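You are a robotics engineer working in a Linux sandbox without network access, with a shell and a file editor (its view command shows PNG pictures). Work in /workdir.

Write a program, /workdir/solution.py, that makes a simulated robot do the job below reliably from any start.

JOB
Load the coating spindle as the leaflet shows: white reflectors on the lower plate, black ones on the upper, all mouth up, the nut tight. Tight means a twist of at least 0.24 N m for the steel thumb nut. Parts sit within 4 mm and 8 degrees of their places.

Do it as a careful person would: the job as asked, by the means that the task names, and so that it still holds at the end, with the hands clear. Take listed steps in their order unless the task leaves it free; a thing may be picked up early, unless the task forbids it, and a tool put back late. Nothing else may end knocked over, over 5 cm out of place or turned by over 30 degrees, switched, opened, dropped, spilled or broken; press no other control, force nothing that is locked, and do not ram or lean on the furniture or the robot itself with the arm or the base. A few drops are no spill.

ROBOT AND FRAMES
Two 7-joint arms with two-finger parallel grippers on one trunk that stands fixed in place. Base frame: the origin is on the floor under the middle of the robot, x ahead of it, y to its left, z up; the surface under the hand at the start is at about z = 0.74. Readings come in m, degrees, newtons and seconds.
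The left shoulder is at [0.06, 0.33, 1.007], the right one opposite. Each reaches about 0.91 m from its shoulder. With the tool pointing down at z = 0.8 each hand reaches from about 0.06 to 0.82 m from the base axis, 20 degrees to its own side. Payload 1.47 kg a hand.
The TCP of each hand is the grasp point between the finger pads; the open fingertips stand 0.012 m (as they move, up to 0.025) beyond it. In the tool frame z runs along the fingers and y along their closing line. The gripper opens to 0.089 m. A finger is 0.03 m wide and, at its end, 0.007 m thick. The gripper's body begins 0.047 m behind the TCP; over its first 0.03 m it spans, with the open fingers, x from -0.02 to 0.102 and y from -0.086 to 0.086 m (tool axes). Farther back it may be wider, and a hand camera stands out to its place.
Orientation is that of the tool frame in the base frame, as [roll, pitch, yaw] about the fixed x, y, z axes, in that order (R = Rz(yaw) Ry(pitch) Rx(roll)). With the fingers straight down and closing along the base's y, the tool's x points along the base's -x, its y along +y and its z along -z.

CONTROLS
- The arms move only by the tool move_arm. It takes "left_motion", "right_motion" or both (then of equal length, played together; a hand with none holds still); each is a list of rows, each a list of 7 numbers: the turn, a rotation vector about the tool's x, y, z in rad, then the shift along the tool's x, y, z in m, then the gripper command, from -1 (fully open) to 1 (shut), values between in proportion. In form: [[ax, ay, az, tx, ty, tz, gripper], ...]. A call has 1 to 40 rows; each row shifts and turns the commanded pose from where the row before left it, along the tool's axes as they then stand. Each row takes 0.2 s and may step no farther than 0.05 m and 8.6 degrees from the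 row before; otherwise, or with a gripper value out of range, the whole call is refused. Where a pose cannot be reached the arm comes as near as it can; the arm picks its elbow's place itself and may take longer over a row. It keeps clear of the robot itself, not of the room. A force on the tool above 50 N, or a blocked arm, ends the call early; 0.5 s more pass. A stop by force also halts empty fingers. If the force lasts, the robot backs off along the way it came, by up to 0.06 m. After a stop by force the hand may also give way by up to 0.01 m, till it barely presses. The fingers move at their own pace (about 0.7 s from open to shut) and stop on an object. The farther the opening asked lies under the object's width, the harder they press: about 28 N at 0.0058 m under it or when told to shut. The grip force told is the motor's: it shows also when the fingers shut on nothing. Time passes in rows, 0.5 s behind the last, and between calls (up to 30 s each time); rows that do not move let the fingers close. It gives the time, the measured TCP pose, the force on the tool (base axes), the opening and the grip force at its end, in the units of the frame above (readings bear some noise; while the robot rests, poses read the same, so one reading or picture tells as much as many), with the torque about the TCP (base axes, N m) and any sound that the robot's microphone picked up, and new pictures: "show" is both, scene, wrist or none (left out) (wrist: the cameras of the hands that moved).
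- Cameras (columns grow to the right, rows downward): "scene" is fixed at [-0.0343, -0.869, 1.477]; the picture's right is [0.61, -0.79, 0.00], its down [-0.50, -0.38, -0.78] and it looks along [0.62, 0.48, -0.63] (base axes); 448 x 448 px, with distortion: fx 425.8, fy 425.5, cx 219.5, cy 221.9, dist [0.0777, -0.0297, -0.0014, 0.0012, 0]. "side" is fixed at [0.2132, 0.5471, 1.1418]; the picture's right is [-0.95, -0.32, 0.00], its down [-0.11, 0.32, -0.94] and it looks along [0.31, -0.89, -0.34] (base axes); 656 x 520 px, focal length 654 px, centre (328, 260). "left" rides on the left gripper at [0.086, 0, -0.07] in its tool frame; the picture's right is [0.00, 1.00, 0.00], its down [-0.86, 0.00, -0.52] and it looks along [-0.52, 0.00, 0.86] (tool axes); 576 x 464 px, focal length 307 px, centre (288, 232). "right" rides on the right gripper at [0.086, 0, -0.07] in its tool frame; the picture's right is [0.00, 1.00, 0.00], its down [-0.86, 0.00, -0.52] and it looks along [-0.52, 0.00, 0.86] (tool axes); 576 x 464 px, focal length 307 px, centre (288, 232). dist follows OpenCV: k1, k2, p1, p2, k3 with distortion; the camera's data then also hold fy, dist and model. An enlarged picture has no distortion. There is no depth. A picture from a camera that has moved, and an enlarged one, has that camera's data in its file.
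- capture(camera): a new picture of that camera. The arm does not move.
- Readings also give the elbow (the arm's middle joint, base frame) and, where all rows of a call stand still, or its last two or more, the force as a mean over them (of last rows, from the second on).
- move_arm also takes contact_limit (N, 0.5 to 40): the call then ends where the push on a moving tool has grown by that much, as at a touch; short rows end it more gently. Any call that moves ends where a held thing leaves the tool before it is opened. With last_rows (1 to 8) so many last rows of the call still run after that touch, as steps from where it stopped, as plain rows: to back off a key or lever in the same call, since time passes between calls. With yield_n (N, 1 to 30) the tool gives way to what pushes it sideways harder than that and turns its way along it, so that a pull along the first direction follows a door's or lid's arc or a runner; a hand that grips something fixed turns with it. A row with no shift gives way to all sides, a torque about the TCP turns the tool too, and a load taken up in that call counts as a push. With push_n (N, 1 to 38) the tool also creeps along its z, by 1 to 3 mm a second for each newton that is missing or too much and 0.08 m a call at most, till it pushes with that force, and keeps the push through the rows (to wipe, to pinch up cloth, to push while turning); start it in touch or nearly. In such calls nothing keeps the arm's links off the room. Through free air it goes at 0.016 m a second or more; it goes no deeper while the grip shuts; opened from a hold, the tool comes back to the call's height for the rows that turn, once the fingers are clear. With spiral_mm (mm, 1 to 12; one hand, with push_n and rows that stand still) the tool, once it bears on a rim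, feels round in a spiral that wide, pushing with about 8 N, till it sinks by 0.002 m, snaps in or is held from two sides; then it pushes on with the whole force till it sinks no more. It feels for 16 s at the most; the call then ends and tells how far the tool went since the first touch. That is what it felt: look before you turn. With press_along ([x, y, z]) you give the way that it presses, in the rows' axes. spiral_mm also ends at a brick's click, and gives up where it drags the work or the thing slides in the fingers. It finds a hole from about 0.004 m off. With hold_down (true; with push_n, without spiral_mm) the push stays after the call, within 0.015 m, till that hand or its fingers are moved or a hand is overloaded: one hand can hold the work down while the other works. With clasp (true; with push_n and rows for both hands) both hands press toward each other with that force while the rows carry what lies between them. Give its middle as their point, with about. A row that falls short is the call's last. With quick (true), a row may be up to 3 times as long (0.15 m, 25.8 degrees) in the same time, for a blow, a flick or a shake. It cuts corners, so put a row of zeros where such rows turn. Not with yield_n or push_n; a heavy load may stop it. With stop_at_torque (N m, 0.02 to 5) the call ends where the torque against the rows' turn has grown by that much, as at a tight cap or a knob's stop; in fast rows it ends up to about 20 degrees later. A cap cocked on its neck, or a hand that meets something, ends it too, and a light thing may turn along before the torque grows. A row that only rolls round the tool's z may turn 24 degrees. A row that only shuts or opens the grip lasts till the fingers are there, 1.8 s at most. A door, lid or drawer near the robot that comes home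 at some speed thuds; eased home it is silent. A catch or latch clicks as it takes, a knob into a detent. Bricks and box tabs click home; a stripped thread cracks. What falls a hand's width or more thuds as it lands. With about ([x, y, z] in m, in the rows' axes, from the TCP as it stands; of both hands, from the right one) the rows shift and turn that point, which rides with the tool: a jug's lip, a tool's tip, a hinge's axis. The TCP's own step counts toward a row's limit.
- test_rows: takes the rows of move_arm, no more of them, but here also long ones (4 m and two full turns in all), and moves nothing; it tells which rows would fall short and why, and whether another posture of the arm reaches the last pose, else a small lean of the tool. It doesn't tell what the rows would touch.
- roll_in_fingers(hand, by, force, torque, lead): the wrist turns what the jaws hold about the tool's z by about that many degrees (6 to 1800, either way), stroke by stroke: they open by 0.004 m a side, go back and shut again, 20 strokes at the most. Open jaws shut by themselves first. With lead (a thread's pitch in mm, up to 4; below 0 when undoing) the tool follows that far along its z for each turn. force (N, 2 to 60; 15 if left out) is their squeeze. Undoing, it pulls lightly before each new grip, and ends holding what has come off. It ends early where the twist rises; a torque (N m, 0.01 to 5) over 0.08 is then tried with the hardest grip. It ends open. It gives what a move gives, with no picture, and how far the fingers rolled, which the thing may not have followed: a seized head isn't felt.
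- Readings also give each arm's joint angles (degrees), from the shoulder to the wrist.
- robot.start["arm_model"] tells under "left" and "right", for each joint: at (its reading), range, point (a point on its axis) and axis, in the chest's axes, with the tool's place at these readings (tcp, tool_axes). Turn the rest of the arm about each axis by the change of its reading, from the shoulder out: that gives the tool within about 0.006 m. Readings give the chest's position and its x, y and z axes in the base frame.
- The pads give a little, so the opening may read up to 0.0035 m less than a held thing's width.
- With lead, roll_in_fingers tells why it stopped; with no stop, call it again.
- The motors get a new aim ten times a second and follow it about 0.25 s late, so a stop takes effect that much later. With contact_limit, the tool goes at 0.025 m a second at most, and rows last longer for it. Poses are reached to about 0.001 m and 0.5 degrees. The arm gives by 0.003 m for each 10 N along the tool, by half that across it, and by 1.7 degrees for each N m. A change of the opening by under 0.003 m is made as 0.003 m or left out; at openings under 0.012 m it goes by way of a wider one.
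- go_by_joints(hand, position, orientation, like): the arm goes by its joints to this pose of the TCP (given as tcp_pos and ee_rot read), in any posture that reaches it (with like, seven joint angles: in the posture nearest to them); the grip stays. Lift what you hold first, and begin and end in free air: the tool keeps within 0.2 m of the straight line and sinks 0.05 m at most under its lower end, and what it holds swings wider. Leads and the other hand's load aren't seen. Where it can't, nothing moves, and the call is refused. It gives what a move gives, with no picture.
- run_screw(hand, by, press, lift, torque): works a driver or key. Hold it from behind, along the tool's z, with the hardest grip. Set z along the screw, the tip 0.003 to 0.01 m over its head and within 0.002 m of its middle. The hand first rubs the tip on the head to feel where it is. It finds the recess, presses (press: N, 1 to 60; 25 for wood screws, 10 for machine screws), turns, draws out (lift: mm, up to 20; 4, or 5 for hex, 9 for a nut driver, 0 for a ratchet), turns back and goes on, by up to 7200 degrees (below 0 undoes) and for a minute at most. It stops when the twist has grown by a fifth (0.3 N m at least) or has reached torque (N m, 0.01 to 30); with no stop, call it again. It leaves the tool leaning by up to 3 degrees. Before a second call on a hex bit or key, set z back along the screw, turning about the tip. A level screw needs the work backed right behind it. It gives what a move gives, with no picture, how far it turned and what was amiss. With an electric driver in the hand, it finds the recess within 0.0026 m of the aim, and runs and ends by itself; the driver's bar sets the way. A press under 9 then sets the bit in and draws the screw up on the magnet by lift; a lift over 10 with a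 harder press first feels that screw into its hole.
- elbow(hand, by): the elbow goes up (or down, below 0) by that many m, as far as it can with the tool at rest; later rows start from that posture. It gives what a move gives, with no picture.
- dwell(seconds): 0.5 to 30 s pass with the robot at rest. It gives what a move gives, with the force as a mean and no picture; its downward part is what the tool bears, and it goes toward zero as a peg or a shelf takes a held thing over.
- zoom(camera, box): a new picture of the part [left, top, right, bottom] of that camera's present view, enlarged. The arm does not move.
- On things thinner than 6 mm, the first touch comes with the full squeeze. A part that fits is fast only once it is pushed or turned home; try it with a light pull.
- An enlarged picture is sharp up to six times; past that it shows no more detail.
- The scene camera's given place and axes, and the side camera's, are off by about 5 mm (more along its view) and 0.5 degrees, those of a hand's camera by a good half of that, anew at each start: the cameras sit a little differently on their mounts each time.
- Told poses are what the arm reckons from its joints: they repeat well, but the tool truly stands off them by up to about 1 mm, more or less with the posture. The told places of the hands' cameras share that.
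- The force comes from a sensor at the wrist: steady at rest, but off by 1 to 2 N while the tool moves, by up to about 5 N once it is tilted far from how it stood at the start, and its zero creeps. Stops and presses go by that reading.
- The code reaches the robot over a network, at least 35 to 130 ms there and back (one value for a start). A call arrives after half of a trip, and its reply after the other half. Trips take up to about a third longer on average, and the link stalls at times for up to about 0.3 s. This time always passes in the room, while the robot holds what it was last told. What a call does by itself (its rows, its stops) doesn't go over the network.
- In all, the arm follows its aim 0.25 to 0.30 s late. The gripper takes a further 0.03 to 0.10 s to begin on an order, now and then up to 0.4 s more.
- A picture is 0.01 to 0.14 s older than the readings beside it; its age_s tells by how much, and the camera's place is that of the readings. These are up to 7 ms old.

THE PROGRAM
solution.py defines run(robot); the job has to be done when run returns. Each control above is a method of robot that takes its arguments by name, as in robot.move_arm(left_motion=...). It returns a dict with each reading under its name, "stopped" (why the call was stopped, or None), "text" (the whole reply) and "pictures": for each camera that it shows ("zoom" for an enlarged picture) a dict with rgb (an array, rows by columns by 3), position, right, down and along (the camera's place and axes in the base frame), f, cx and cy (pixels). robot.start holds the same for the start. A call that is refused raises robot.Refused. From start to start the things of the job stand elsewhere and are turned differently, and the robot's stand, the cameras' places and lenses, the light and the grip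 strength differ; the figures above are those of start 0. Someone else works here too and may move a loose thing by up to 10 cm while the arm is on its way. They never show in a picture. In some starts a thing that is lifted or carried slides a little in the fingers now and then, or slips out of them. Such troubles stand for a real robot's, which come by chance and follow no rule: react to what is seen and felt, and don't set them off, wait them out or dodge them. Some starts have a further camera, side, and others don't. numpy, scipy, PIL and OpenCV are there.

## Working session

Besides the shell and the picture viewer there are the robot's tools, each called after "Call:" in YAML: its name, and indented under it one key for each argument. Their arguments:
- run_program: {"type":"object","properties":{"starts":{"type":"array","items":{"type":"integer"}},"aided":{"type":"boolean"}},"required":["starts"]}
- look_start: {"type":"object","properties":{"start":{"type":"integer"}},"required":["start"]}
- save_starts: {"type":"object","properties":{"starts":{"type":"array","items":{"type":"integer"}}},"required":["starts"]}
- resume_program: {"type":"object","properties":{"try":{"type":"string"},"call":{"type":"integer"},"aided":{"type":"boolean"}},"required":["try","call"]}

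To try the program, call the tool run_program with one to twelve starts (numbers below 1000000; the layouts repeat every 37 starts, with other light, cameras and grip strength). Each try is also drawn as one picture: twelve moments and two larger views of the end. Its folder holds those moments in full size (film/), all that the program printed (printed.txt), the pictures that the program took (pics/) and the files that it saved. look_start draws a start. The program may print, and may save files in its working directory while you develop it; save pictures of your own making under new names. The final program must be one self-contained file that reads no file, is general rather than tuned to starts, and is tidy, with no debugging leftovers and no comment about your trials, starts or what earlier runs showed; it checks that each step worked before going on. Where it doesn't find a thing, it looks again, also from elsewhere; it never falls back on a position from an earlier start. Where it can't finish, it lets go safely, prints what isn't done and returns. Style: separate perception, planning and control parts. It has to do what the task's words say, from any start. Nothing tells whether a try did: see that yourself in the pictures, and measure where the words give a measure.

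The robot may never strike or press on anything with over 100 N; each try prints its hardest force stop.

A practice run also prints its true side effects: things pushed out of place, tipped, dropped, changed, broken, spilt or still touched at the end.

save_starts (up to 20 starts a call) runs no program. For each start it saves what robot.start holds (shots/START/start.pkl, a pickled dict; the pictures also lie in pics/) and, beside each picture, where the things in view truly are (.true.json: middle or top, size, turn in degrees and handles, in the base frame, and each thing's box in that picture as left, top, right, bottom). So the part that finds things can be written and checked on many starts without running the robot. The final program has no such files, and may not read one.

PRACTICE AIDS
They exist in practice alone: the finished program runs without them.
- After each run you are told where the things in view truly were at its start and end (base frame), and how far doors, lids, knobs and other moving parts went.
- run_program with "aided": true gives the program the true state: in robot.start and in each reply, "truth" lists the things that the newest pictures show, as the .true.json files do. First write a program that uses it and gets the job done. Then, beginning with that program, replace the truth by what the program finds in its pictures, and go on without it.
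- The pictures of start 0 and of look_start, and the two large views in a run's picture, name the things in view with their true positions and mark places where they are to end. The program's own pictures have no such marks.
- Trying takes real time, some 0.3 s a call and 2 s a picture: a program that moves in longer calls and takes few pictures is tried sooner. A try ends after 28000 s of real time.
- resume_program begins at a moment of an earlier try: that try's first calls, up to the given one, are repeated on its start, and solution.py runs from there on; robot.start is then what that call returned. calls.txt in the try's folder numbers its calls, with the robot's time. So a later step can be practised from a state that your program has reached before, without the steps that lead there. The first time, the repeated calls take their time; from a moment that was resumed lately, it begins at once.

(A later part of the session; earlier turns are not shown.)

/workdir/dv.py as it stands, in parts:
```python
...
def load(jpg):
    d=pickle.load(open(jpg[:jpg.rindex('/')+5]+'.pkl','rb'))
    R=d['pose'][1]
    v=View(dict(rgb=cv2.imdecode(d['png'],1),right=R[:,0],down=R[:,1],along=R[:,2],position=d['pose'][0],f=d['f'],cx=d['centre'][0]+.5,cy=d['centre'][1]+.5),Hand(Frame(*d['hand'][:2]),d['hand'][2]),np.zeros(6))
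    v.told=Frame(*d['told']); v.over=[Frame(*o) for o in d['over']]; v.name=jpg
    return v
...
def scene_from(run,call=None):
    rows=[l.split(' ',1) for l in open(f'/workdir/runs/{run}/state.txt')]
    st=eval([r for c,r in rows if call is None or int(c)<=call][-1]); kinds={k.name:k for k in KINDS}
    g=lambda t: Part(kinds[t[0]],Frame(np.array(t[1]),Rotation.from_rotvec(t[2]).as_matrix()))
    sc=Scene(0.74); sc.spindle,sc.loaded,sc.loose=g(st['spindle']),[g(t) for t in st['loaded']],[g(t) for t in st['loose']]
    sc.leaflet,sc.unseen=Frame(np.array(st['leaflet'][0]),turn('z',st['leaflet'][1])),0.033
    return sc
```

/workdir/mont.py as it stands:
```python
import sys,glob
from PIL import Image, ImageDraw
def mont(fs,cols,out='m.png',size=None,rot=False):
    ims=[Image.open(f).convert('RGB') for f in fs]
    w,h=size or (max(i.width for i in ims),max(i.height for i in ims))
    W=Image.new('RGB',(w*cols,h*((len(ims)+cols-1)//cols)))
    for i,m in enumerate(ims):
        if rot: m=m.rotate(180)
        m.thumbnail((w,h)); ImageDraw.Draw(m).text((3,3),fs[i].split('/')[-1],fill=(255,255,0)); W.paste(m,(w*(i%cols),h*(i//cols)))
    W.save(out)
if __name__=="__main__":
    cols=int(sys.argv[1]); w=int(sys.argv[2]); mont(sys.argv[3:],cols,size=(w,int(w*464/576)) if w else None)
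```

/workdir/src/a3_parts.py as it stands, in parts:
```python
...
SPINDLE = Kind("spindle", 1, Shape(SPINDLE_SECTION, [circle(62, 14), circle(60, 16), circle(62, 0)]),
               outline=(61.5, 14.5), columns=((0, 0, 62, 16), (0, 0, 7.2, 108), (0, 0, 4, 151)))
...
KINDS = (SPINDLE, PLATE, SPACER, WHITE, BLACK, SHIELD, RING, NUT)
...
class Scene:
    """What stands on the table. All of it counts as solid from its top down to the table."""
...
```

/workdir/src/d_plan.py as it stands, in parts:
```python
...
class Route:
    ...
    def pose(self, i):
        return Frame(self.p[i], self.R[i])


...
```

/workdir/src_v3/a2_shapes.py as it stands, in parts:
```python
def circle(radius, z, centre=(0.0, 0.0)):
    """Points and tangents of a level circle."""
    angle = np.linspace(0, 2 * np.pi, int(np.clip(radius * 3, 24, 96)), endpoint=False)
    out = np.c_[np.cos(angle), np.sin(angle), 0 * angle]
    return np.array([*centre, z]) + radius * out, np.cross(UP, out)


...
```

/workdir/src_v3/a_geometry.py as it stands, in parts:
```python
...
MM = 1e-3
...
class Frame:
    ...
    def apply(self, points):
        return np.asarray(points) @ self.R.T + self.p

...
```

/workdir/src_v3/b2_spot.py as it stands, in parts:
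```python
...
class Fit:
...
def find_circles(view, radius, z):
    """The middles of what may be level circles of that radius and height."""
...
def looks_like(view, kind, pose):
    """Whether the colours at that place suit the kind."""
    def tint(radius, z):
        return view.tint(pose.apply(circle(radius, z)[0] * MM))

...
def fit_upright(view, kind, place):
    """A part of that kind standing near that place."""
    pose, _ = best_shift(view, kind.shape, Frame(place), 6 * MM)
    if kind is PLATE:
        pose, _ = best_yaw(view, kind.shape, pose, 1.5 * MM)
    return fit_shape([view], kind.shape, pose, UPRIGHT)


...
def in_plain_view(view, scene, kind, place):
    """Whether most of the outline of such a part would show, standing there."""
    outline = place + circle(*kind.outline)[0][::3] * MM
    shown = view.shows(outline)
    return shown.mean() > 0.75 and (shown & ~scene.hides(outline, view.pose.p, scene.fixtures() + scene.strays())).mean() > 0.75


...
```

Call:
run_program:
  starts: [22,25,27,29,31,35,2,5]
  aided: true

```text
start 22: the program ran to its end; ended at 656 s after 374 calls; force stops 0; side effects: none; picture: runs/024_start22/film.png
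truly, at the start (base frame, m): tier plate middle [0.676, -0.173, 0.753], turned 169.0 degrees; brass spacer middle [0.535, -0.412, 0.751], turned 120.0 degrees; white raw reflector middle [0.539, -0.175, 0.756], turned 80.0 degrees; white raw reflector middle [0.464, -0.261, 0.756], turned -176.0 degrees; white raw reflector middle [0.858, -0.072, 0.756], turned 167.0 degrees; white raw reflector middle [0.369, -0.133, 0.756], turned -8.0 degrees; tier plate middle [0.71, -0.633, 0.753], turned 141.0 degrees; brass spacer middle [0.782, -0.478, 0.751], turned -151.0 degrees; black raw reflector middle [0.622, -0.46, 0.756], turned -18.0 degrees; black raw reflector middle [0.469, -0.38, 0.756], turned -166.0 degrees; black raw reflector middle [0.415, -0.516, 0.756], turned -95.0 degrees; black raw reflector middle [0.536, -0.548, 0.756], turned -172.0 degrees; shield disc middle [0.571, 0.005, 0.747], turned 50.0 degrees; lot ring middle [0.471, -0.185, 0.745], turned 107.0 degrees; steel thumb nut middle [0.756, -0.342, 0.747], turned -9.0 degrees; coating spindle middle [0.66, -0.34, 0.815], turned -90.0 degrees
truly, at the end (base frame, m): tier plate middle [0.66, -0.34, 0.769], turned 180.0 degrees; brass spacer middle [0.66, -0.34, 0.843], turned 138.0 degrees; white raw reflector middle [0.699, -0.3, 0.785], turned 75.0 degrees; white raw reflector middle [0.699, -0.379, 0.785], turned 99.0 degrees; white raw reflector middle [0.62, -0.38, 0.785], turned 177.0 degrees; white raw reflector middle [0.621, -0.3, 0.785], turned -59.0 degrees; tier plate middle [0.66, -0.34, 0.818], turned 178.0 degrees; brass spacer middle [0.66, -0.34, 0.794], turned -144.0 degrees; black raw reflector middle [0.701, -0.302, 0.834], turned 12.0 degrees; black raw reflector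 middle [0.698, -0.381, 0.834], turned 177.0 degrees; black raw reflector middle [0.62, -0.378, 0.834], turned -70.0 degrees; black raw reflector middle [0.622, -0.299, 0.834], turned -143.0 degrees; shield disc middle [0.66, -0.339, 0.861], turned 15.0 degrees; lot ring middle [0.66, -0.34, 0.873], turned 86.0 degrees; steel thumb nut middle [0.66, -0.34, 0.885], turned -38.0 degrees; coating spindle middle [0.66, -0.34, 0.815], turned -90.0 degrees
Setback: the fingers missed the black reflector.
The nut withstands a twist of 0.44 N m.
The spindle is loaded and the nut is tight.

start 25: the program ran to its end; ended at 1032 s after 724 calls; force stops 0; side effects: none; picture: runs/024_start25/film.png
truly, at the start (base frame, m): tier plate middle [0.728, -0.113, 0.753], turned -84.0 degrees; brass spacer middle [0.768, -0.401, 0.751], turned 116.0 degrees; white raw reflector middle [0.593, -0.229, 0.756], turned -22.0 degrees; white raw reflector middle [0.424, -0.202, 0.756], turned 91.0 degrees; white raw reflector middle [0.499, -0.294, 0.756], turned 14.0 degrees; white raw reflector middle [0.601, -0.131, 0.756], turned 99.0 degrees; tier plate middle [0.739, -0.529, 0.753], turned -83.0 degrees; brass spacer middle [0.58, -0.434, 0.751], turned -167.0 degrees; black raw reflector middle [0.457, -0.541, 0.756], turned 9.0 degrees; black raw reflector middle [0.551, -0.526, 0.756], turned -146.0 degrees; black raw reflector middle [0.434, -0.401, 0.756], turned 30.0 degrees; black raw reflector middle [0.816, -0.671, 0.756], turned -129.0 degrees; shield disc middle [0.378, -0.077, 0.747], turned -15.0 degrees; lot ring middle [0.647, 0.055, 0.745], turned 67.0 degrees; steel thumb nut middle [0.589, -0.024, 0.747], turned -42.0 degrees;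 coating spindle middle [0.66, -0.34, 0.815], turned -90.0 degrees
truly, at the end (base frame, m): tier plate middle [0.728, -0.113, 0.753], turned -84.0 degrees; brass spacer middle [0.768, -0.401, 0.751], turned 116.0 degrees; white raw reflector middle [0.593, -0.229, 0.756], turned -22.0 degrees; white raw reflector middle [0.424, -0.202, 0.756], turned 91.0 degrees; white raw reflector middle [0.499, -0.294, 0.756], turned 14.0 degrees; white raw reflector middle [0.601, -0.131, 0.756], turned 99.0 degrees; tier plate middle [0.739, -0.529, 0.753], turned -83.0 degrees; brass spacer middle [0.58, -0.434, 0.751], turned -167.0 degrees; black raw reflector middle [0.457, -0.541, 0.756], turned 9.0 degrees; black raw reflector middle [0.551, -0.526, 0.756], turned -146.0 degrees; black raw reflector middle [0.434, -0.401, 0.756], turned 30.0 degrees; black raw reflector middle [0.816, -0.671, 0.756], turned -129.0 degrees; shield disc middle [0.378, -0.077, 0.747], turned -15.0 degrees; lot ring middle [0.647, 0.055, 0.745], turned 67.0 degrees; steel thumb nut middle [0.589, -0.024, 0.747], turned -42.0 degrees; coating spindle middle [0.66, -0.34, 0.815], turned -90.0 degrees
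Setback: the spindle wasn't found.
Setback: the spindle wasn't found.
Setback: the spindle wasn't found.
Setback: the spindle wasn't found.
Setback: the spindle wasn't found.
Setback: the spindle wasn't found.
Setback: the spindle wasn't found.
Setback: the spindle wasn't found.
Setback: the spindle wasn't found.
Setback: the spindle wasn't found.
Setback: the spindle wasn't found.
Setback: the spindle wasn't found.
Setback: the spindle wasn't found.
Setback: the spindle wasn't found.
Setback: the spindle wasn't found.
Setback: the spindle wasn't found.
Setback: the spindle wasn't found.
Setback: the spindle wasn't found.
Setback: the spindle wasn't found.
Setback: the spindle wasn't found.
Setback: the spindle wasn't found.
Setback: the spindle wasn't found.
Setback: the spindle wasn't found.
Setback: the spindle wasn't found.
Not done: load a tier plate, load a brass spacer, load a white reflector, load a white reflector, load a white reflector, load a white reflector, load a tier plate, load a brass spacer, load a black reflector, load a black reflector, load a black reflector, load a black reflector, load a shield disc, load a lot ring, load a thumb nut, tighten the nut

start 27: the program ran to its end; ended at 721 s after 405 calls; force stops 0; side effects: none; picture: runs/024_start27/film.png
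truly, at the start (base frame, m): tier plate middle [0.695, -0.26, 0.753], turned -97.0 degrees; brass spacer middle [0.489, -0.516, 0.751], turned -95.0 degrees; white raw reflector middle [0.395, -0.319, 0.756], turned -20.0 degrees; white raw reflector middle [0.655, -0.114, 0.756], turned -171.0 degrees; white raw reflector middle [0.507, -0.134, 0.756], turned 23.0 degrees; white raw reflector middle [0.388, -0.202, 0.756], turned -149.0 degrees; tier plate middle [0.695, -0.62, 0.753], turned -83.0 degrees; brass spacer middle [0.501, -0.456, 0.751], turned -154.0 degrees; black raw reflector middle [0.484, -0.587, 0.756], turned -91.0 degrees; black raw reflector middle [0.565, -0.669, 0.756], turned 94.0 degrees; black raw reflector middle [0.726, -0.79, 0.756], turned -131.0 degrees; black raw reflector middle [0.557, -0.541, 0.756], turned -94.0 degrees; shield disc middle [0.494, 0.012, 0.747], turned -90.0 degrees; lot ring middle [0.767, -0.082, 0.745], turned 22.0 degrees; steel thumb nut middle [0.501, -0.394, 0.747], turned -42.0 degrees; coating spindle middle [0.61, -0.44, 0.815], turned -90.0 degrees
truly, at the end (base frame, m): tier plate middle [0.61, -0.44, 0.818], turned -92.0 degrees; brass spacer middle [0.611, -0.44, 0.843], turned -166.0 degrees; white raw reflector middle [0.65, -0.401, 0.785], turned 56.0 degrees; white raw reflector middle [0.571, -0.48, 0.785], turned -176.0 degrees; white raw reflector middle [0.65, -0.48, 0.785], turned -22.0 degrees; white raw reflector middle [0.571, -0.4, 0.785], turned 177.0 degrees; tier plate middle [0.61, -0.44, 0.769], turned 0.0 degrees; brass spacer middle [0.611, -0.44, 0.794], turned -169.0 degrees; black raw reflector middle [0.649, -0.481, 0.834], turned -85.0 degrees; black raw reflector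 middle [0.573, -0.399, 0.834], turned 119.0 degrees; black raw reflector middle [0.57, -0.478, 0.834], turned -87.0 degrees; black raw reflector middle [0.652, -0.401, 0.834], turned 7.0 degrees; shield disc middle [0.61, -0.44, 0.861], turned -141.0 degrees; lot ring middle [0.61, -0.44, 0.873], turned -8.0 degrees; steel thumb nut middle [0.61, -0.44, 0.885], turned -22.0 degrees; coating spindle middle [0.61, -0.44, 0.815], turned -90.0 degrees
Setback: the thumb nut has left the fingers.
Setback: the thumb nut has left the fingers.
The nut withstands a twist of 0.43 N m.
The spindle is loaded and the nut is tight.

start 29: the program ran to its end; ended at 634 s after 363 calls; force stops 0; side effects: none; picture: runs/024_start29/film.png
truly, at the start (base frame, m): tier plate middle [0.708, -0.154, 0.753], turned -103.0 degrees; brass spacer middle [0.528, -0.149, 0.751], turned -117.0 degrees; white raw reflector middle [0.552, -0.082, 0.756], turned -98.0 degrees; white raw reflector middle [0.361, -0.12, 0.756], turned -149.0 degrees; white raw reflector middle [0.476, -0.284, 0.756], turned -70.0 degrees; white raw reflector middle [0.364, -0.254, 0.756], turned 125.0 degrees; tier plate middle [0.725, -0.504, 0.753], turned -92.0 degrees; brass spacer middle [0.561, -0.413, 0.751], turned 76.0 degrees; black raw reflector middle [0.538, -0.502, 0.756], turned -36.0 degrees; black raw reflector middle [0.547, -0.632, 0.756], turned -31.0 degrees; black raw reflector middle [0.748, -0.681, 0.756], turned 150.0 degrees; black raw reflector middle [0.357, -0.472, 0.756], turned 109.0 degrees; shield disc middle [0.469, 0.046, 0.747], turned -134.0 degrees; lot ring middle [0.555, -0.295, 0.745], turned -41.0 degrees; steel thumb nut middle [0.778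, 0.025, 0.747], turned -132.0 degrees; coating spindle middle [0.66, -0.34, 0.815], turned -90.0 degrees
truly, at the end (base frame, m): tier plate middle [0.66, -0.34, 0.818], turned -90.0 degrees; brass spacer middle [0.66, -0.34, 0.843], turned -135.0 degrees; white raw reflector middle [0.7, -0.379, 0.785], turned -138.0 degrees; white raw reflector middle [0.621, -0.301, 0.785], turned 161.0 degrees; white raw reflector middle [0.699, -0.3, 0.785], turned -60.0 degrees; white raw reflector middle [0.621, -0.38, 0.785], turned 123.0 degrees; tier plate middle [0.66, -0.34, 0.769], turned 0.0 degrees; brass spacer middle [0.661, -0.34, 0.794], turned 7.0 degrees; black raw reflector middle [0.7, -0.301, 0.834], turned -10.0 degrees; black raw reflector middle [0.7, -0.379, 0.834], turned -3.0 degrees; black raw reflector middle [0.621, -0.38, 0.834], turned 169.0 degrees; black raw reflector middle [0.621, -0.301, 0.834], turned 139.0 degrees; shield disc middle [0.66, -0.34, 0.861], turned -179.0 degrees; lot ring middle [0.66, -0.339, 0.873], turned 13.0 degrees; steel thumb nut middle [0.66, -0.34, 0.885], turned 142.0 degrees; coating spindle middle [0.66, -0.34, 0.815], turned -90.0 degrees
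The nut withstands a twist of 0.44 N m.
The spindle is loaded and the nut is tight.

start 31: the program ran to its end; ended at 1130 s after 666 calls; force stops 0; side effects: none; picture: runs/024_start31/film.png
truly, at the start (base frame, m): tier plate middle [0.662, -0.249, 0.753], turned -96.0 degrees; brass spacer middle [0.368, -0.5, 0.751], turned 24.0 degrees; white raw reflector middle [0.627, -0.015, 0.756], turned 149.0 degrees; white raw reflector middle [0.366, -0.385, 0.756], turned 97.0 degrees; white raw reflector middle [0.589, -0.108, 0.756], turned -94.0 degrees; white raw reflector middle [0.367, -0.188, 0.756], turned 166.0 degrees; tier plate middle [0.687, -0.61, 0.753], turned -85.0 degrees; brass spacer middle [0.74, -0.362, 0.751], turned 45.0 degrees; black raw reflector middle [0.474, -0.509, 0.756], turned 99.0 degrees; black raw reflector middle [0.431, -0.655, 0.756], turned 175.0 degrees; black raw reflector middle [0.527, -0.616, 0.756], turned 97.0 degrees; black raw reflector middle [0.535, -0.717, 0.756], turned 11.0 degrees; shield disc middle [0.42, -0.025, 0.747], turned 22.0 degrees; lot ring middle [0.469, -0.244, 0.745], turned -80.0 degrees; steel thumb nut middle [0.878, -0.169, 0.747], turned 112.0 degrees; coating spindle middle [0.61, -0.44, 0.815], turned -90.0 degrees
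truly, at the end (base frame, m): tier plate middle [0.611, -0.44, 0.818], turned -90.0 degrees; brass spacer middle [0.611, -0.44, 0.843], turned 43.0 degrees; white raw reflector middle [0.571, -0.479, 0.785], turned 129.0 degrees; white raw reflector middle [0.65, -0.479, 0.785], turned 32.0 degrees; white raw reflector middle [0.65, -0.401, 0.785], turned -30.0 degrees; white raw reflector middle [0.572, -0.402, 0.787], turned 132.0 degrees; tier plate middle [0.611, -0.44, 0.769], turned 0.0 degrees; brass spacer middle [0.611, -0.44, 0.794], turned 32.0 degrees; black raw reflector middle [0.65, -0.401, 0.834], turned 120.0 degrees; black raw reflector middle [0.429, -0.379, 0.756], turned -75.0 degrees; black raw reflector middle [0.651, -0.48, 0.834], turned 107.0 degrees; black raw reflector middle [0.571, -0.479, 0.834], turned 45.0 degrees; shield disc middle [0.548, -0.373, 0.785], turned 33.0 degrees; lot ring middle [0.469, -0.244, 0.745], turned -80.0 degrees; steel thumb nut middle [0.878, -0.169, 0.747], turned 112.0 degrees; coating spindle middle [0.611, -0.44, 0.815], turned -90.0 degrees
Setback: the white reflector has left the fingers.
Setback: the black reflector isn't where it was.
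Setback: the shield disc has left the fingers.
Setback: a black reflector isn't seen on its peg any more.
Setback: the part that is needed can't be taken.
Setback: the part that is needed can't be taken.
Setback: the part that is needed can't be taken.
Not done: load a black reflector, load a shield disc, load a lot ring, load a thumb nut, tighten the nut

start 35: the program ran to its end; ended at 670 s after 382 calls; force stops 0; side effects: none; picture: runs/024_start35/film.png
truly, at the start (base frame, m): tier plate middle [0.705, -0.155, 0.753], turned -97.0 degrees; brass spacer middle [0.551, -0.521, 0.751], turned 42.0 degrees; white raw reflector middle [0.523, -0.171, 0.756], turned -85.0 degrees; white raw reflector middle [0.528, -0.272, 0.756], turned -168.0 degrees; white raw reflector middle [0.488, -0.374, 0.756], turned -130.0 degrees; white raw reflector middle [0.619, 0.133, 0.756], turned 104.0 degrees; tier plate middle [0.745, -0.52, 0.753], turned -83.0 degrees; brass spacer middle [0.777, -0.311, 0.751], turned 120.0 degrees; black raw reflector middle [0.386, -0.303, 0.756], turned -142.0 degrees; black raw reflector middle [0.438, -0.505, 0.756], turned -42.0 degrees; black raw reflector middle [0.612, -0.451, 0.756], turned 70.0 degrees; black raw reflector middle [0.556, -0.631, 0.756], turned -126.0 degrees; shield disc middle [0.428, -0.033, 0.747], turned -68.0 degrees; lot ring middle [0.738, 0.026, 0.745], turned 107.0 degrees; steel thumb nut middle [0.878, -0.052, 0.747], turned -109.0 degrees; coating spindle middle [0.66, -0.34, 0.815], turned -90.0 degrees
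truly, at the end (base frame, m): tier plate middle [0.66, -0.339, 0.818], turned -91.0 degrees; brass spacer middle [0.66, -0.34, 0.794], turned -18.0 degrees; white raw reflector middle [0.62, -0.301, 0.785], turned -120.0 degrees; white raw reflector middle [0.699, -0.299, 0.785], turned -158.0 degrees; white raw reflector middle [0.7, -0.379, 0.785], turned -141.0 degrees; white raw reflector middle [0.622, -0.38, 0.785], turned 64.0 degrees; tier plate middle [0.66, -0.34, 0.769], turned 1.0 degrees; brass spacer middle [0.66, -0.34, 0.843], turned 121.0 degrees; black raw reflector middle [0.622, -0.299, 0.834], turned -142.0 degrees; black raw reflector middle [0.7, -0.379, 0.834], turned -36.0 degrees; black raw reflector middle [0.701, -0.301, 0.834], turned 166.0 degrees; black raw reflector middle [0.62, -0.378, 0.834], turned -100.0 degrees; shield disc middle [0.66, -0.339, 0.861], turned -108.0 degrees; lot ring middle [0.66, -0.34, 0.873], turned 76.0 degrees; steel thumb nut middle [0.66, -0.34, 0.885], turned 52.0 degrees; coating spindle middle [0.66, -0.34, 0.815], turned -90.0 degrees
Setback: the fingers missed the brass spacer.
Setback: the brass spacer isn't where it was.
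The nut withstands a twist of 0.33 N m.
The spindle is loaded and the nut is tight.

start 2: the program ran to its end; ended at 640 s after 364 calls; force stops 0; side effects: none; picture: runs/024_start2/film.png
truly, at the start (base frame, m): tier plate middle [0.674, -0.155, 0.753], turned -92.0 degrees; brass spacer middle [0.545, -0.192, 0.751], turned -179.0 degrees; white raw reflector middle [0.441, -0.154, 0.756], turned 73.0 degrees; white raw reflector middle [0.516, 0.063, 0.756], turned -1.0 degrees; white raw reflector middle [0.524, -0.126, 0.756], turned -175.0 degrees; white raw reflector middle [0.59, 0.033, 0.756], turned 175.0 degrees; tier plate middle [0.678, -0.504, 0.753], turned -85.0 degrees; brass spacer middle [0.458, -0.335, 0.751], turned -33.0 degrees; black raw reflector middle [0.541, -0.478, 0.756], turned 86.0 degrees; black raw reflector middle [0.492, -0.582, 0.756], turned -111.0 degrees; black raw reflector middle [0.38, -0.368, 0.756], turned -25.0 degrees; black raw reflector middle [0.626, -0.659, 0.756], turned -71.0 degrees; shield disc middle [0.391, -0.052, 0.747], turned -96.0 degrees; lot ring middle [0.504, -0.017, 0.745], turned -35.0 degrees; steel thumb nut middle [0.742, 0.02, 0.747], turned 4.0 degrees; coating spindle middle [0.61, -0.34, 0.815], turned -90.0 degrees
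truly, at the end (base frame, m): tier plate middle [0.61, -0.34, 0.818], turned -92.0 degrees; brass spacer middle [0.611, -0.34, 0.843], turned 164.0 degrees; white raw reflector middle [0.649, -0.379, 0.785], turned -28.0 degrees; white raw reflector middle [0.571, -0.379, 0.785], turned -27.0 degrees; white raw reflector middle [0.649, -0.3, 0.785], turned 161.0 degrees; white raw reflector middle [0.571, -0.3, 0.785], turned 124.0 degrees; tier plate middle [0.61, -0.34, 0.769], turned 0.0 degrees; brass spacer middle [0.611, -0.34, 0.794], turned -118.0 degrees; black raw reflector middle [0.652, -0.301, 0.834], turned 86.0 degrees; black raw reflector middle [0.649, -0.381, 0.834], turned -86.0 degrees; black raw reflector middle [0.573, -0.299, 0.834], turned -14.0 degrees; black raw reflector middle [0.57, -0.378, 0.834], turned -22.0 degrees; shield disc middle [0.61, -0.341, 0.861], turned -137.0 degrees; lot ring middle [0.611, -0.34, 0.873], turned -71.0 degrees; steel thumb nut middle [0.61, -0.34, 0.885], turned -43.0 degrees; coating spindle middle [0.61, -0.34, 0.815], turned -90.0 degrees
Setback: the fingers missed the brass spacer.
The nut withstands a twist of 0.33 N m.
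The spindle is loaded and the nut is tight.

start 5: the program ran to its end; ended at 601 s after 361 calls; force stops 0; side effects: none; picture: runs/024_start5/film.png
truly, at the start (base frame, m): tier plate middle [0.687, -0.171, 0.753], turned -96.0 degrees; brass spacer middle [0.505, -0.633, 0.751], turned -51.0 degrees; white raw reflector middle [0.475, -0.267, 0.756], turned 179.0 degrees; white raw reflector middle [0.521, -0.041, 0.756], turned 117.0 degrees; white raw reflector middle [0.544, -0.132, 0.756], turned 117.0 degrees; white raw reflector middle [0.698, 0.037, 0.756], turned -151.0 degrees; tier plate middle [0.643, -0.558, 0.753], turned -90.0 degrees; brass spacer middle [0.398, -0.312, 0.751], turned 107.0 degrees; black raw reflector middle [0.419, -0.463, 0.756], turned -92.0 degrees; black raw reflector middle [0.497, -0.467, 0.756], turned 103.0 degrees; black raw reflector middle [0.73, -0.337, 0.756], turned 31.0 degrees; black raw reflector middle [0.477, -0.352, 0.756], turned 179.0 degrees; shield disc middle [0.497, 0.074, 0.747], turned -167.0 degrees; lot ring middle [0.645, -0.04, 0.745], turned -27.0 degrees; steel thumb nut middle [0.471, -0.15, 0.747], turned -50.0 degrees; coating spindle middle [0.61, -0.34, 0.815], turned -90.0 degrees
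truly, at the end (base frame, m): tier plate middle [0.61, -0.34, 0.769], turned 180.0 degrees; brass spacer middle [0.61, -0.34, 0.794], turned -25.0 degrees; white raw reflector middle [0.65, -0.301, 0.785], turned -171.0 degrees; white raw reflector middle [0.571, -0.3, 0.785], turned 72.0 degrees; white raw reflector middle [0.65, -0.38, 0.785], turned 22.0 degrees; white raw reflector middle [0.571, -0.379, 0.785], turned -165.0 degrees; tier plate middle [0.61, -0.34, 0.818], turned -90.0 degrees; brass spacer middle [0.611, -0.34, 0.843], turned 102.0 degrees; black raw reflector middle [0.571, -0.3, 0.834], turned -68.0 degrees; black raw reflector middle [0.65, -0.38, 0.834], turned 117.0 degrees; black raw reflector middle [0.65, -0.301, 0.834], turned 38.0 degrees; black raw reflector middle [0.571, -0.379, 0.834], turned -137.0 degrees; shield disc middle [0.611, -0.34, 0.861], turned 148.0 degrees; lot ring middle [0.611, -0.34, 0.873], turned -52.0 degrees; steel thumb nut middle [0.61, -0.34, 0.885], turned -112.0 degrees; coating spindle middle [0.61, -0.34, 0.815], turned -90.0 degrees
The nut withstands a twist of 0.35 N m.
The spindle is loaded and the nut is tight.
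```

```bash
cd /workdir; for s in 22 35 2; do echo == $s; grep -B9 -A3 "TROUBLE the fingers missed" runs/024_start$s/log.txt | grep -v -E " view |travel|   leg" | cut -c1-170; done; cat dv.py; ls runs/024_start25 | head -8
```

```text
== 22
 303.0 #208    seen [ 0.25 -0.04  0.   -0.    0.   -0.05] 0.52
 307.1 #210    TRUTH black raw reflector [ 670. -496.  756.] yaw -19.00 tilt 0 from tcp [ 44.13 -40.41  17.81]
 307.1 #210    descend False [ 0.17 -0.15 -0.47] [-0.1, 0.1, 0.0] 0.00 65.90
 308.1 #211    grasp black reflector w 44.80 0.00 [0.0, 0.1, 0.0]
 310.6 #213 TROUBLE the fingers missed the black reflector
== 35
  83.5 #48    seated [ 0.48 -0.18 -0.  ] 0.07 0.49 271
  83.5 #48 PICK brass spacer [ 550.97 -520.11  740.  ] lean 0.00 [20. 35.  0.] [-35.  35.   0.] loads True 9.37
  91.6 #53    seen [-0.1  -1.16 -0.    0.    0.   -1.57] 0.57
  93.5 #54    TRUTH brass spacer [ 554. -463.  751.] yaw 42.00 tilt 0 from tcp [ -8.22 -54.22  64.84]
  95.7 #55    descend False [-0.32 -0.6  -0.21] [-1.0, -0.4, 0.0] 0.00 37.60
  96.7 #56    grasp brass spacer w 17.60 0.10 [-1.0, -0.4, 0.0]
  98.9 #58 TROUBLE the fingers missed the brass spacer
== 2
  88.7 #56    seen [ 0.21 -0.5  -0.   -0.   -0.   -5.07] 0.56
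  90.9 #57    TRUTH brass spacer [ 506. -234.  751.] yaw 177.00 tilt 0 from tcp [-70.66 -17.73  21.76]
  93.1 #58    TRUTH brass spacer [ 477. -264.  751.] yaw 177.00 tilt 0 from tcp [-82.19 -31.1  -31.36]
  93.1 #58    descend False [-0.03 -0.13 -0.81] [-0.1, 0.3, -0.6] 0.00 37.20
  94.2 #59    grasp brass spacer w 17.20 0.00 [-0.2, 0.2, -0.3]
  96.6 #61 TROUBLE the fingers missed the brass spacer
import pickle,glob,sys
for f in "a_geometry a2_shapes a3_parts b_view b2_spot b3_stray c_kin d_plan".split(): exec(open(f'/workdir/src/{f}.py').read())
dbg=lambda *a:0
np.set_printoptions(precision=2,suppress=True,linewidth=170)
def load(jpg):
    d=pickle.load(open(jpg[:jpg.rindex('/')+5]+'.pkl','rb'))
    R=d['pose'][1]
    v=View(dict(rgb=cv2.imdecode(d['png'],1),right=R[:,0],down=R[:,1],along=R[:,2],position=d['pose'][0],f=d['f'],cx=d['centre'][0]+.5,cy=d['centre'][1]+.5),Hand(Frame(*d['hand'][:2]),d['hand'][2]),np.zeros(6))
    v.told=Frame(*d['told']); v.over=[Frame(*o) for o in d['over']]; v.name=jpg
    return v
def draw(v,shape,pose,k=1.5,gain=True):
    im=v.rgb.astype(np.float32)
    if gain: im=255*(im/np.percentile(im,99)).clip(0,1)**0.7
    im=cv2.resize(im.astype(np.uint8),None,fx=k,fy=k,interpolation=cv2.INTER_CUBIC)[...,::-1].copy()
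    for u in v.project(pose.apply(visible_edges(v,shape,pose)[0])):
        cv2.circle(im,tuple((((u+.5)*k-.5)*16).round().astype(int).tolist()),18,(0,0,255),-1,cv2.LINE_AA,4)
    cv2.putText(im,v.name[5:],(3,14),0,0.5,(0,255,255)); return im
def sheet(ims,cols):
    ims=ims+[ims[0]*0]*(-len(ims)%cols)
    cv2.imwrite('/workdir/m.png',np.vstack([np.hstack(ims[i:i+cols]) for i in range(0,len(ims),cols)]))
def refine(views,poses,section,circles,free,zdoubt=0.4,extra=(),reach=0.8):
    """circles: list of [r,z,(cx,cy)]; free: list of (r_free,z_free)"""
    C=np.array([c[:2] for c in circles],float); poses=list(poses)
    cen=[c[2] if len(c)>2 else [(0,0)] for c in circles]
    def mk(C):
        E=[circle(r,z,cc) for (r,z),cs in zip(C,cen) for cc in cs]; own=np.concatenate([[i]*len(circle(C[i][0],0)[0]) for i,cs in enumerate(cen) for _ in cs])
        return Shape(section,E),own
    for w in (reach,reach*0.6,0.35,0.3):
        sh,own=mk(C); M=[match_edges(v,sh,p,w*MM) for v,p in zip(views,poses)]
        out=np.cross(sh.tangents,UP); n=len(C); fr=np.array(free,float)
        def res(x):
            d=x[:2*n].reshape(n,2)*fr; r=[]
            for i,(m,p) in enumerate(zip(M,poses)):
                pts=m.points+(d[own[m.index],0:1]*out[m.index]+d[own[m.index],1:2]*UP)*MM
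                s=x[2*n+5*i:2*n+5*i+5]; q=p.nudged(np.r_[s[:3]*[2,2,zdoubt]*MM,s[3:]*0.004,0])
                r.append(replace(m,points=pts).misses(q)*np.sqrt(m.weights)/0.15)
            return np.r_[np.concatenate(r),x*0.7]
        x=least_squares(res,np.zeros(2*n+5*len(views)),loss='cauchy').x
        C=C+x[:2*n].reshape(n,2)*fr
        for i in range(len(poses)):
            s=x[2*n+5*i:2*n+5*i+5]; poses[i]=poses[i].nudged(np.r_[s[:3]*[2,2,zdoubt]*MM,s[3:]*0.004,0])
    sh,own=mk(C)
    for i,c in enumerate(C):
        mm=np.concatenate([m.misses(p)[own[m.index]==i] for m,p in zip(M,poses)]) if len(own)==len(out) else []
        print('  circle',c,len(mm),np.median(np.abs(mm)).round(3) if len(mm) else '')
    return sh,poses
def scene_from(run,call=None):
    rows=[l.split(' ',1) for l in open(f'/workdir/runs/{run}/state.txt')]
    st=eval([r for c,r in rows if call is None or int(c)<=call][-1]); kinds={k.name:k for k in KINDS}
    g=lambda t: Part(kinds[t[0]],Frame(np.array(t[1]),Rotation.from_rotvec(t[2]).as_matrix()))
    sc=Scene(0.74); sc.spindle,sc.loaded,sc.loose=g(st['spindle']),[g(t) for t in st['loaded']],[g(t) for t in st['loose']]
    sc.leaflet,sc.unseen=Frame(np.array(st['leaflet'][0]),turn('z',st['leaflet'][1])),0.033
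    return sc
calls.txt
film
film.png
log.txt
pics
printed.txt
solution.py
v001.pkl
```

```bash
cd /workdir && grep -E "TROUBLE|SEARCH|identify|PICK|hints|TRUTH.*tilt [1-9]" runs/024_start31/log.txt | cut -c1-190 | sed -n '4,60p'; python3 mont.py 3 420 runs/024_start25/v001_survey.jpg runs/024_start25/v003_survey.jpg runs/024_start25/v006_survey.jpg
```

```text
 171.8 #94 PICK white reflector [ 588.1  -109.47  740.  ] lean 0.00 [25. -0.  0.] [75. -0.  0.] loads True 2.23
 190.3 #105    TRUTH white raw reflector [ 585. -113.  760.] yaw -73.00 tilt 49 from tcp [-4.63  0.93 68.39]
 190.3 #105 TROUBLE the white reflector has left the fingers
 190.3 #105 SEARCH ['white reflector']
 192.6 #106    TRUTH white raw reflector [ 576. -117.  758.] yaw -71.00 tilt 60 from tcp [-15.25   1.34 167.55]
 220.5 #119    hints [(0.52, array([ 581., -121.])), (0.3, array([ 650., -400.])), (0.2, array([ 378., -518.])), (0.17, array([ 496., -536.])), (0.17, array([ 459., -684.])), (0.16, array([ 
 230.7 #125    identify [ 581.25 -121.25  740.  ] ('white reflector', array([ 575.28, -117.28,  760.46]), 65, -151, np.float64(0.51))
 230.7 #125    hints [(0.3, array([ 650., -400.])), (0.2, array([ 378., -518.])), (0.17, array([ 496., -536.])), (0.17, array([ 459., -684.])), (0.16, array([ 548., -648.])), (0.15, array([ 
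 230.7 #125 PICK white reflector [ 588.41 -110.02  753.59] lean 65.38 [30.3  40.37 -1.38] [ 20. -25.   0.] loads False 0.32
 244.9 #133    TRUTH white raw reflector [ 576. -118.  821.] yaw -71.00 tilt 60 from tcp [10.39  0.75 27.78]
 246.6 #134    TRUTH white raw reflector [ 569. -122.  820.] yaw -78.00 tilt 37 from tcp [10.63  0.96 27.84]
 248.3 #135    TRUTH white raw reflector [ 557. -129.  814.] yaw -84.00 tilt 11 from tcp [10.47  0.49 27.44]
 250.4 #136    TRUTH white raw reflector [ 549. -132.  808.] yaw -86.00 tilt 6 from tcp [10.01  0.1  27.89]
 251.4 #137    TRUTH white raw reflector [ 549. -133.  793.] yaw -86.00 tilt 6 from tcp [10.19  0.29 27.7 ]
 254.0 #138    TRUTH white raw reflector [ 549. -133.  757.] yaw -86.00 tilt 5 from tcp [10.48  0.3  27.56]
 264.6 #148    identify [ 551.42 -132.2   756.5 ] ('white reflector', array([ 546.78, -134.94,  756.34]), 0, -112, np.float64(0.75))
 264.6 #148 PICK white reflector [ 547.1  -134.59  740.  ] lean 0.00 [20. -0.  0.] [75. -0.  0.] loads True 2.23
 290.3 #165 PICK white reflector [ 365.39 -385.49  740.  ] lean 0.00 [-10.  -0.   0.] [-75.  -0.   0.] loads True 2.94
 307.5 #175    TRUTH white raw reflector [ 648. -471.  927.] yaw 31.00 tilt 1 from tcp [ 0.33 -0.21 17.6 ]
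 309.1 #176    TRUTH white raw reflector [ 648. -471.  824.] yaw 31.00 tilt 1 from tcp [ 0.29 -0.39 18.2 ]
 315.1 #184 PICK white reflector [ 366.22 -188.86  740.  ] lean 0.00 [25. -0.  0.] [-15.  -0.   0.] loads True 1.56
 334.1 #197    TRUTH white raw reflector [ 572. -400.  810.] yaw 126.00 tilt 1 from tcp [ 1.24  0.08 17.01]
 335.7 #198    TRUTH white raw reflector [ 572. -400.  799.] yaw 126.00 tilt 1 from tcp [ 0.94 -0.25 17.11]
 339.3 #202 PICK white reflector [625.64 -14.94 740.  ] lean 0.00 [30. -0.  0.] [15. -0.  0.] loads True 1.78
 360.6 #217    TRUTH white raw reflector [ 570. -480.  785.] yaw 129.00 tilt 1 from tcp [ 0.74  0.05 16.8 ]
 366.4 #223 PICK tier plate [ 661.05 -250.38  740.  ] lean 0.00 [ 5. 15.  0.] [10.86 15.    0.  ] loads True 6.19
 397.5 #243 PICK brass spacer [ 366.55 -501.07  740.  ] lean 0.00 [-30.  -0.   0.] [-10.  -0.   0.] loads True 5.52
 424.7 #266 PICK black reflector [ 473.27 -509.6   740.  ] lean 0.00 [-25.  -0.   0.] [-5. -0.  0.] loads True 1.53
 455.7 #290 PICK black reflector [ 526.25 -616.59  740.  ] lean 0.00 [-30.  -0.   0.] [-20.  -0.   0.] loads True 1.56
 461.1 #294 TROUBLE the black reflector isn't where it was
 470.6 #301    identify [ 578.97 -641.08  756.5 ] ('black reflector', array([ 612.59, -656.99,  756.35]), 1, -5, np.float64(0.7))
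 470.6 #301 PICK black reflector [ 612.8  -657.07  740.  ] lean 0.00 [-30.  -0.   0.] [-20.  -0.   0.] loads True 1.55
 495.4 #321 PICK black reflector [ 429.43 -655.19  740.  ] lean 0.00 [-40.  -0.   0.] [-10.  -0.   0.] loads True 1.53
 515.6 #335    TRUTH black raw reflector [ 649. -480.  837.] yaw 107.00 tilt 2 from tcp [91.55 64.78 14.57]
 517.9 #338 PICK black reflector [ 534.13 -717.65  740.  ] lean 0.00 [-40.  -0.   0.] [-5. -0.  0.] loads True 1.61
 534.6 #351    TRUTH black raw reflector [ 571. -479.  860.] yaw 45.00 tilt 1 from tcp [-0.49 -0.34 18.  ]
 535.5 #352    TRUTH black raw reflector [ 572. -480.  848.] yaw 45.00 tilt 1 from tcp [ 0.28  0.4  18.  ]
 538.4 #354    TRUTH black raw reflector [ 649. -401.  837.] yaw 120.00 tilt 2 from tcp [ 70.72 -85.1   15.52]
 538.4 #354    TRUTH black raw reflector [ 571. -480.  833.] yaw 45.00 tilt 1 from tcp [-0.13  0.4  18.9 ]
 544.6 #361 PICK shield disc [419.79 -26.11 740.  ] lean 0.00 [40. -0.  0.] [-10.  -0.   0.] loads True 5.51
 558.1 #369    TRUTH black raw reflector [ 493. -396.  765.] yaw -87.00 tilt 161 from tcp [-71.05  10.19 163.07]
 558.1 #369    TRUTH shield disc [ 548. -373.  785.] yaw 33.00 tilt 72 from tcp [-18.32 -17.95 143.54]
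 558.1 #369 TROUBLE the shield disc has left the fingers
 558.1 #369 SEARCH ['shield disc']
 559.5 #370    TRUTH black raw reflector [ 429. -379.  756.] yaw -75.00 tilt 180 from tcp [-137.07    6.77  170.95]
 587.1 #382    hints [(0.68, array([ 424., -394.])), (0.3, array([ 650., -400.])), (0.2, array([ 551., -364.])), (0.13, array([ 483., -268.]))]
 596.5 #388    identify [ 423.75 -393.75  740.  ] None
 603.8 #394    identify [ 649.56 -400.18  803.  ] None
 615.6 #400    identify [ 551.25 -363.75  740.  ] ('shield disc', array([ 546.62, -374.07,  784.37]), 72, 137, np.float64(0.31))
 624.7 #406    identify [ 482.5 -267.5  740. ] None
 662.7 #424    hints [(0.47, array([ 421., -390.])), (0.4, array([286., 207.])), (0.3, array([ 650., -400.])), (0.2, array([978., 146.])), (0.14, array([ 548., -366.])), (0.13, array([ 985.,
 673.5 #430    identify [ 421.25 -390.    740.  ] None
 681.9 #436    identify [286.25 207.5  740.  ] None
 689.9 #442    identify [ 649.56 -400.18  803.  ] ('shield disc', array([ 546.81, -373.76,  783.74]), 72, 138, np.float64(0.28))
 701.1 #444    identify [977.5  146.25 740.  ] None
 708.1 #450    identify [ 547.5  -366.25  740.  ] ('shield disc', array([ 546.86, -374.29,  785.04]), 72, 138, np.float64(0.32))
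 714.8 #452    identify [ 985.  -697.5  740. ] None
```

View /workdir/m.png

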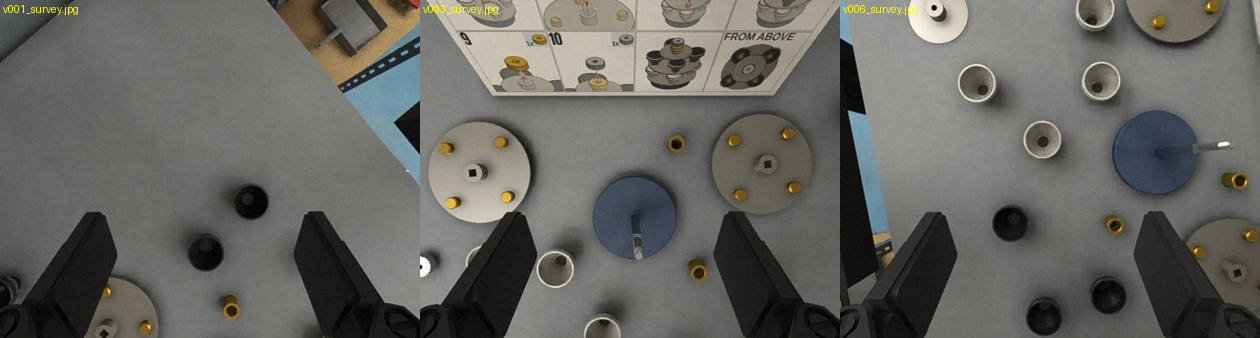

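```bash
cd /workdir && grep -E "TROUBLE|SEARCH|identify|PICK" runs/024_start31/log.txt | cut -c1-170 | awk '$1>714' ; cat > t_25.py <<'E'
from dv import *
import re,os
# spindle colour over all runs
for run in sorted(glob.glob('runs/02[0-9]_start*')):
    st=None
    sp={'25':(0.66,-0.34)}.get(run.split('start')[1])
    if not sp:
        if not os.path.exists(run+'/state.txt'): continue
        try: sp=scene_from(run[5:]).spindle.pose.p[:2]
        except Exception as e: continue
    out=[]
    for f in sorted(glob.glob(run+'/v00[1-6]_survey.jpg')):
        v=load(f); p=np.r_[sp,0.74]
        if in_plain_view(v,Scene(0.74),SPINDLE,p):
            fit=fit_upright(v,SPINDLE,p); c=[m for m in find_circles(v,0.0615,0.7545) if np.hypot(*(m[:2]-sp))<0.01]
            out.append(f"{len(c)} {fit.score:.2f} {np.array(v.tint(fit.pose.apply(circle(40,16)[0]*MM)))}")
    print(run[5:],' | '.join(out))
E
python3 t_25.py
```

```text
 714.8 #452    identify [ 985.  -697.5  740. ] None
 714.8 #452 SEARCH ['shield disc']
 753.8 #470    identify [ 426.25 -392.5   740.  ] None
 763.3 #476    identify [ 649.56 -400.18  803.  ] None
 773.6 #482    identify [ 552.5 -362.5  740. ] ('shield disc', array([ 546.73, -374.32,  784.38]), 72, 137, np.float64(0.3))
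 781.2 #488    identify [ 483.75 -267.5   740.  ] None
 788.4 #492    identify [ 966.25 -112.5   740.  ] None
 839.5 #516    identify [ 426.25 -391.25  740.  ] None
 847.7 #522    identify [286.25 207.5  740.  ] None
 854.0 #528    identify [ 649.56 -400.18  803.  ] ('shield disc', array([ 546.68, -373.56,  783.18]), 72, 139, np.float64(0.28))
 865.2 #530    identify [980.   148.75 740.  ] None
 869.5 #532    identify [ 985.   -698.75  740.  ] None
 877.0 #538    identify [ 523.75 -370.    740.  ] ('shield disc', array([ 546.6 , -374.53,  783.95]), 71, 138, np.float64(0.3))
 877.0 #538 SEARCH ['shield disc']
 916.6 #556    identify [ 425.  -392.5  740. ] None
 923.7 #562    identify [ 649.56 -400.18  803.  ] None
 935.1 #568    identify [ 551.25 -365.    740.  ] ('shield disc', array([ 546.7 , -374.04,  784.24]), 72, 138, np.float64(0.3))
 943.9 #574    identify [ 485.  -267.5  740. ] None
 992.3 #598    identify [ 425.  -392.5  740. ] None
1001.3 #604    identify [286.25 208.75 740.  ] None
1009.2 #610    identify [ 649.56 -400.18  803.  ] None
1020.2 #612    identify [978.75 147.5  740.  ] None
1023.9 #614    identify [ 985.   -708.75  740.  ] None
1030.5 #620    identify [ 550.   -363.75  740.  ] None
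1043.0 #628 TROUBLE a black reflector isn't seen on its peg any more
1071.9 #640 TROUBLE the part that is needed can't be taken
1098.7 #652 TROUBLE the part that is needed can't be taken
1125.0 #664 TROUBLE the part that is needed can't be taken
022_start12 1 0.45 [-0.61 -0.36] | 1 0.32 [-0.6  -0.38]
023_start20 1 0.46 [-0.43 -0.35] | 1 0.51 [-0.57 -0.39]
023_start6 1 0.43 [-0.51 -0.36] | 1 0.46 [-0.58 -0.4 ]
024_start2 1 0.38 [-0.54 -0.33] | 1 0.35 [-0.56 -0.38]
024_start22 1 0.43 [-0.39 -0.34] | 1 0.43 [-0.52 -0.41]
024_start25 1 0.31 [-0.47 -0.35] | 1 0.30 [-0.56 -0.39]
024_start27 
024_start29 1 0.49 [-0.46 -0.35] | 1 0.49 [-0.54 -0.42]
024_start31 
024_start35 1 0.38 [-0.44 -0.33] | 1 0.42 [-0.53 -0.41]
024_start5 1 0.40 [-0.53 -0.34] | 1 0.32 [-0.55 -0.4 ]
```

```bash
cd /workdir && cat > t_marg.py <<'E'
from dv import *
import collections,os
NAME={'spindle':'coating spindle','tier plate':'tier plate','brass spacer':'brass spacer','white reflector':'white raw reflector','black reflector':'black raw reflector','shield disc':'shield disc','lot ring':'lot ring','thumb nut':'steel thumb nut'}
KIND={NAME[k.name]:k for k in KINDS}
S=collections.defaultdict(list)
for run in sorted(glob.glob('runs/02[134]_start*')):
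    best={}
    for f in sorted(glob.glob(run+'/v00[1-6]_survey.jpg')):
        v=load(f); T=pickle.load(open(f[:f.rindex('/')+5]+'.pkl','rb'))['truth'] or []
        for t in T:
            if t['name'] not in KIND: continue
            k=KIND[t['name']]; p=np.r_[t['centre'][:2],0.74]; key=(k.name,tuple(np.round(p,2)))
            best.setdefault(key,(0,0))
            if in_plain_view(v,Scene(0.74),k,p):
                fit=fit_upright(v,k,p); r,h=np.array(k.outline)*MM
                c=any(np.hypot(*(m[:2]-p[:2]))<0.008 for m in find_circles(v,r,0.74+h))
                ok=c and looks_like(v,k,fit.pose)
                S[k.name,'all'].append((fit.score,c,ok))
                if ok and fit.score>best[key][0]: best[key]=(fit.score,1)
    for key,b in best.items(): S[key[0],'best'].append(b[0])
for k in KINDS:
    a=np.array(S[k.name,'all'],float); print(k.name,len(a),'circle',a[:,1].mean().round(2),'colour',a[:,2].mean().round(2),'scores',np.percentile(a[:,0],[0,5,25,50]),'best',np.sort(S[k.name,'best'])[:8])
E
python3 t_marg.py; awk '$1>604 && $1<616' runs/024_start31/log.txt | grep -E "stray|view" | cut -c1-120
```

```text
spindle 22 circle 1.0 colour 1.0 scores [0.3  0.31 0.39 0.43] best [0.   0.   0.   0.31 0.32 0.34 0.35 0.4 ]
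tier plate 55 circle 0.98 colour 0.98 scores [0.26 0.37 0.51 0.56] best [0.36 0.37 0.44 0.46 0.49 0.5  0.51 0.52]
brass spacer 63 circle 0.97 colour 0.97 scores [0.34 0.47 0.52 0.54] best [0.47 0.48 0.5  0.51 0.51 0.53 0.53 0.53]
white reflector 100 circle 0.98 colour 0.98 scores [0.23 0.44 0.49 0.53] best [0.42 0.43 0.45 0.46 0.46 0.47 0.47 0.47]
black reflector 90 circle 0.96 colour 0.96 scores [0.39 0.42 0.47 0.52] best [0.39 0.42 0.42 0.44 0.44 0.45 0.45 0.45]
shield disc 20 circle 1.0 colour 0.95 scores [0.32 0.43 0.45 0.52] best [0.32 0.43 0.45 0.45 0.46 0.47 0.49 0.55]
lot ring 28 circle 0.96 colour 0.96 scores [0.22 0.6  0.63 0.65] best [0.62 0.64 0.65 0.65 0.65 0.66 0.66 0.67]
thumb nut 32 circle 0.97 colour 0.97 scores [0.25 0.39 0.47 0.57] best [0.4  0.45 0.51 0.56 0.57 0.57 0.58 0.58]
 610.7 #396    view 117 close
 612.9 #398    view 118 close
 615.6 #400    view 119 close
 615.6 #400       stray shield disc 0.32 [ 513.74 -362.01  850.4 ] 76.92 -61.73 0.07
 615.6 #400       stray shield disc 0.32 [ 521.07 -370.14  825.98] 69.82 -60.21 0.13
 615.6 #400       stray shield disc 0.31 [ 546.62 -374.07  784.37] 71.65 137.32 0.53
 615.6 #400       stray shield disc 0.30 [ 522.84 -361.42  835.99] 116.95 115.02 0.13
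 615.6 #400       stray shield disc 0.30 [ 509.46 -365.92  865.43] 141.10 -25.44 0.12
 615.6 #400       stray shield disc 0.30 [ 520.91 -369.16  829.17] 70.73 -68.05 0.14
 615.6 #400       stray shield disc 0.30 [ 538.09 -373.88  802.33] 71.48 147.46 0.12
 615.6 #400       stray shield disc 0.29 [ 507.75 -401.27  774.37] 115.29 118.50 0.12
```

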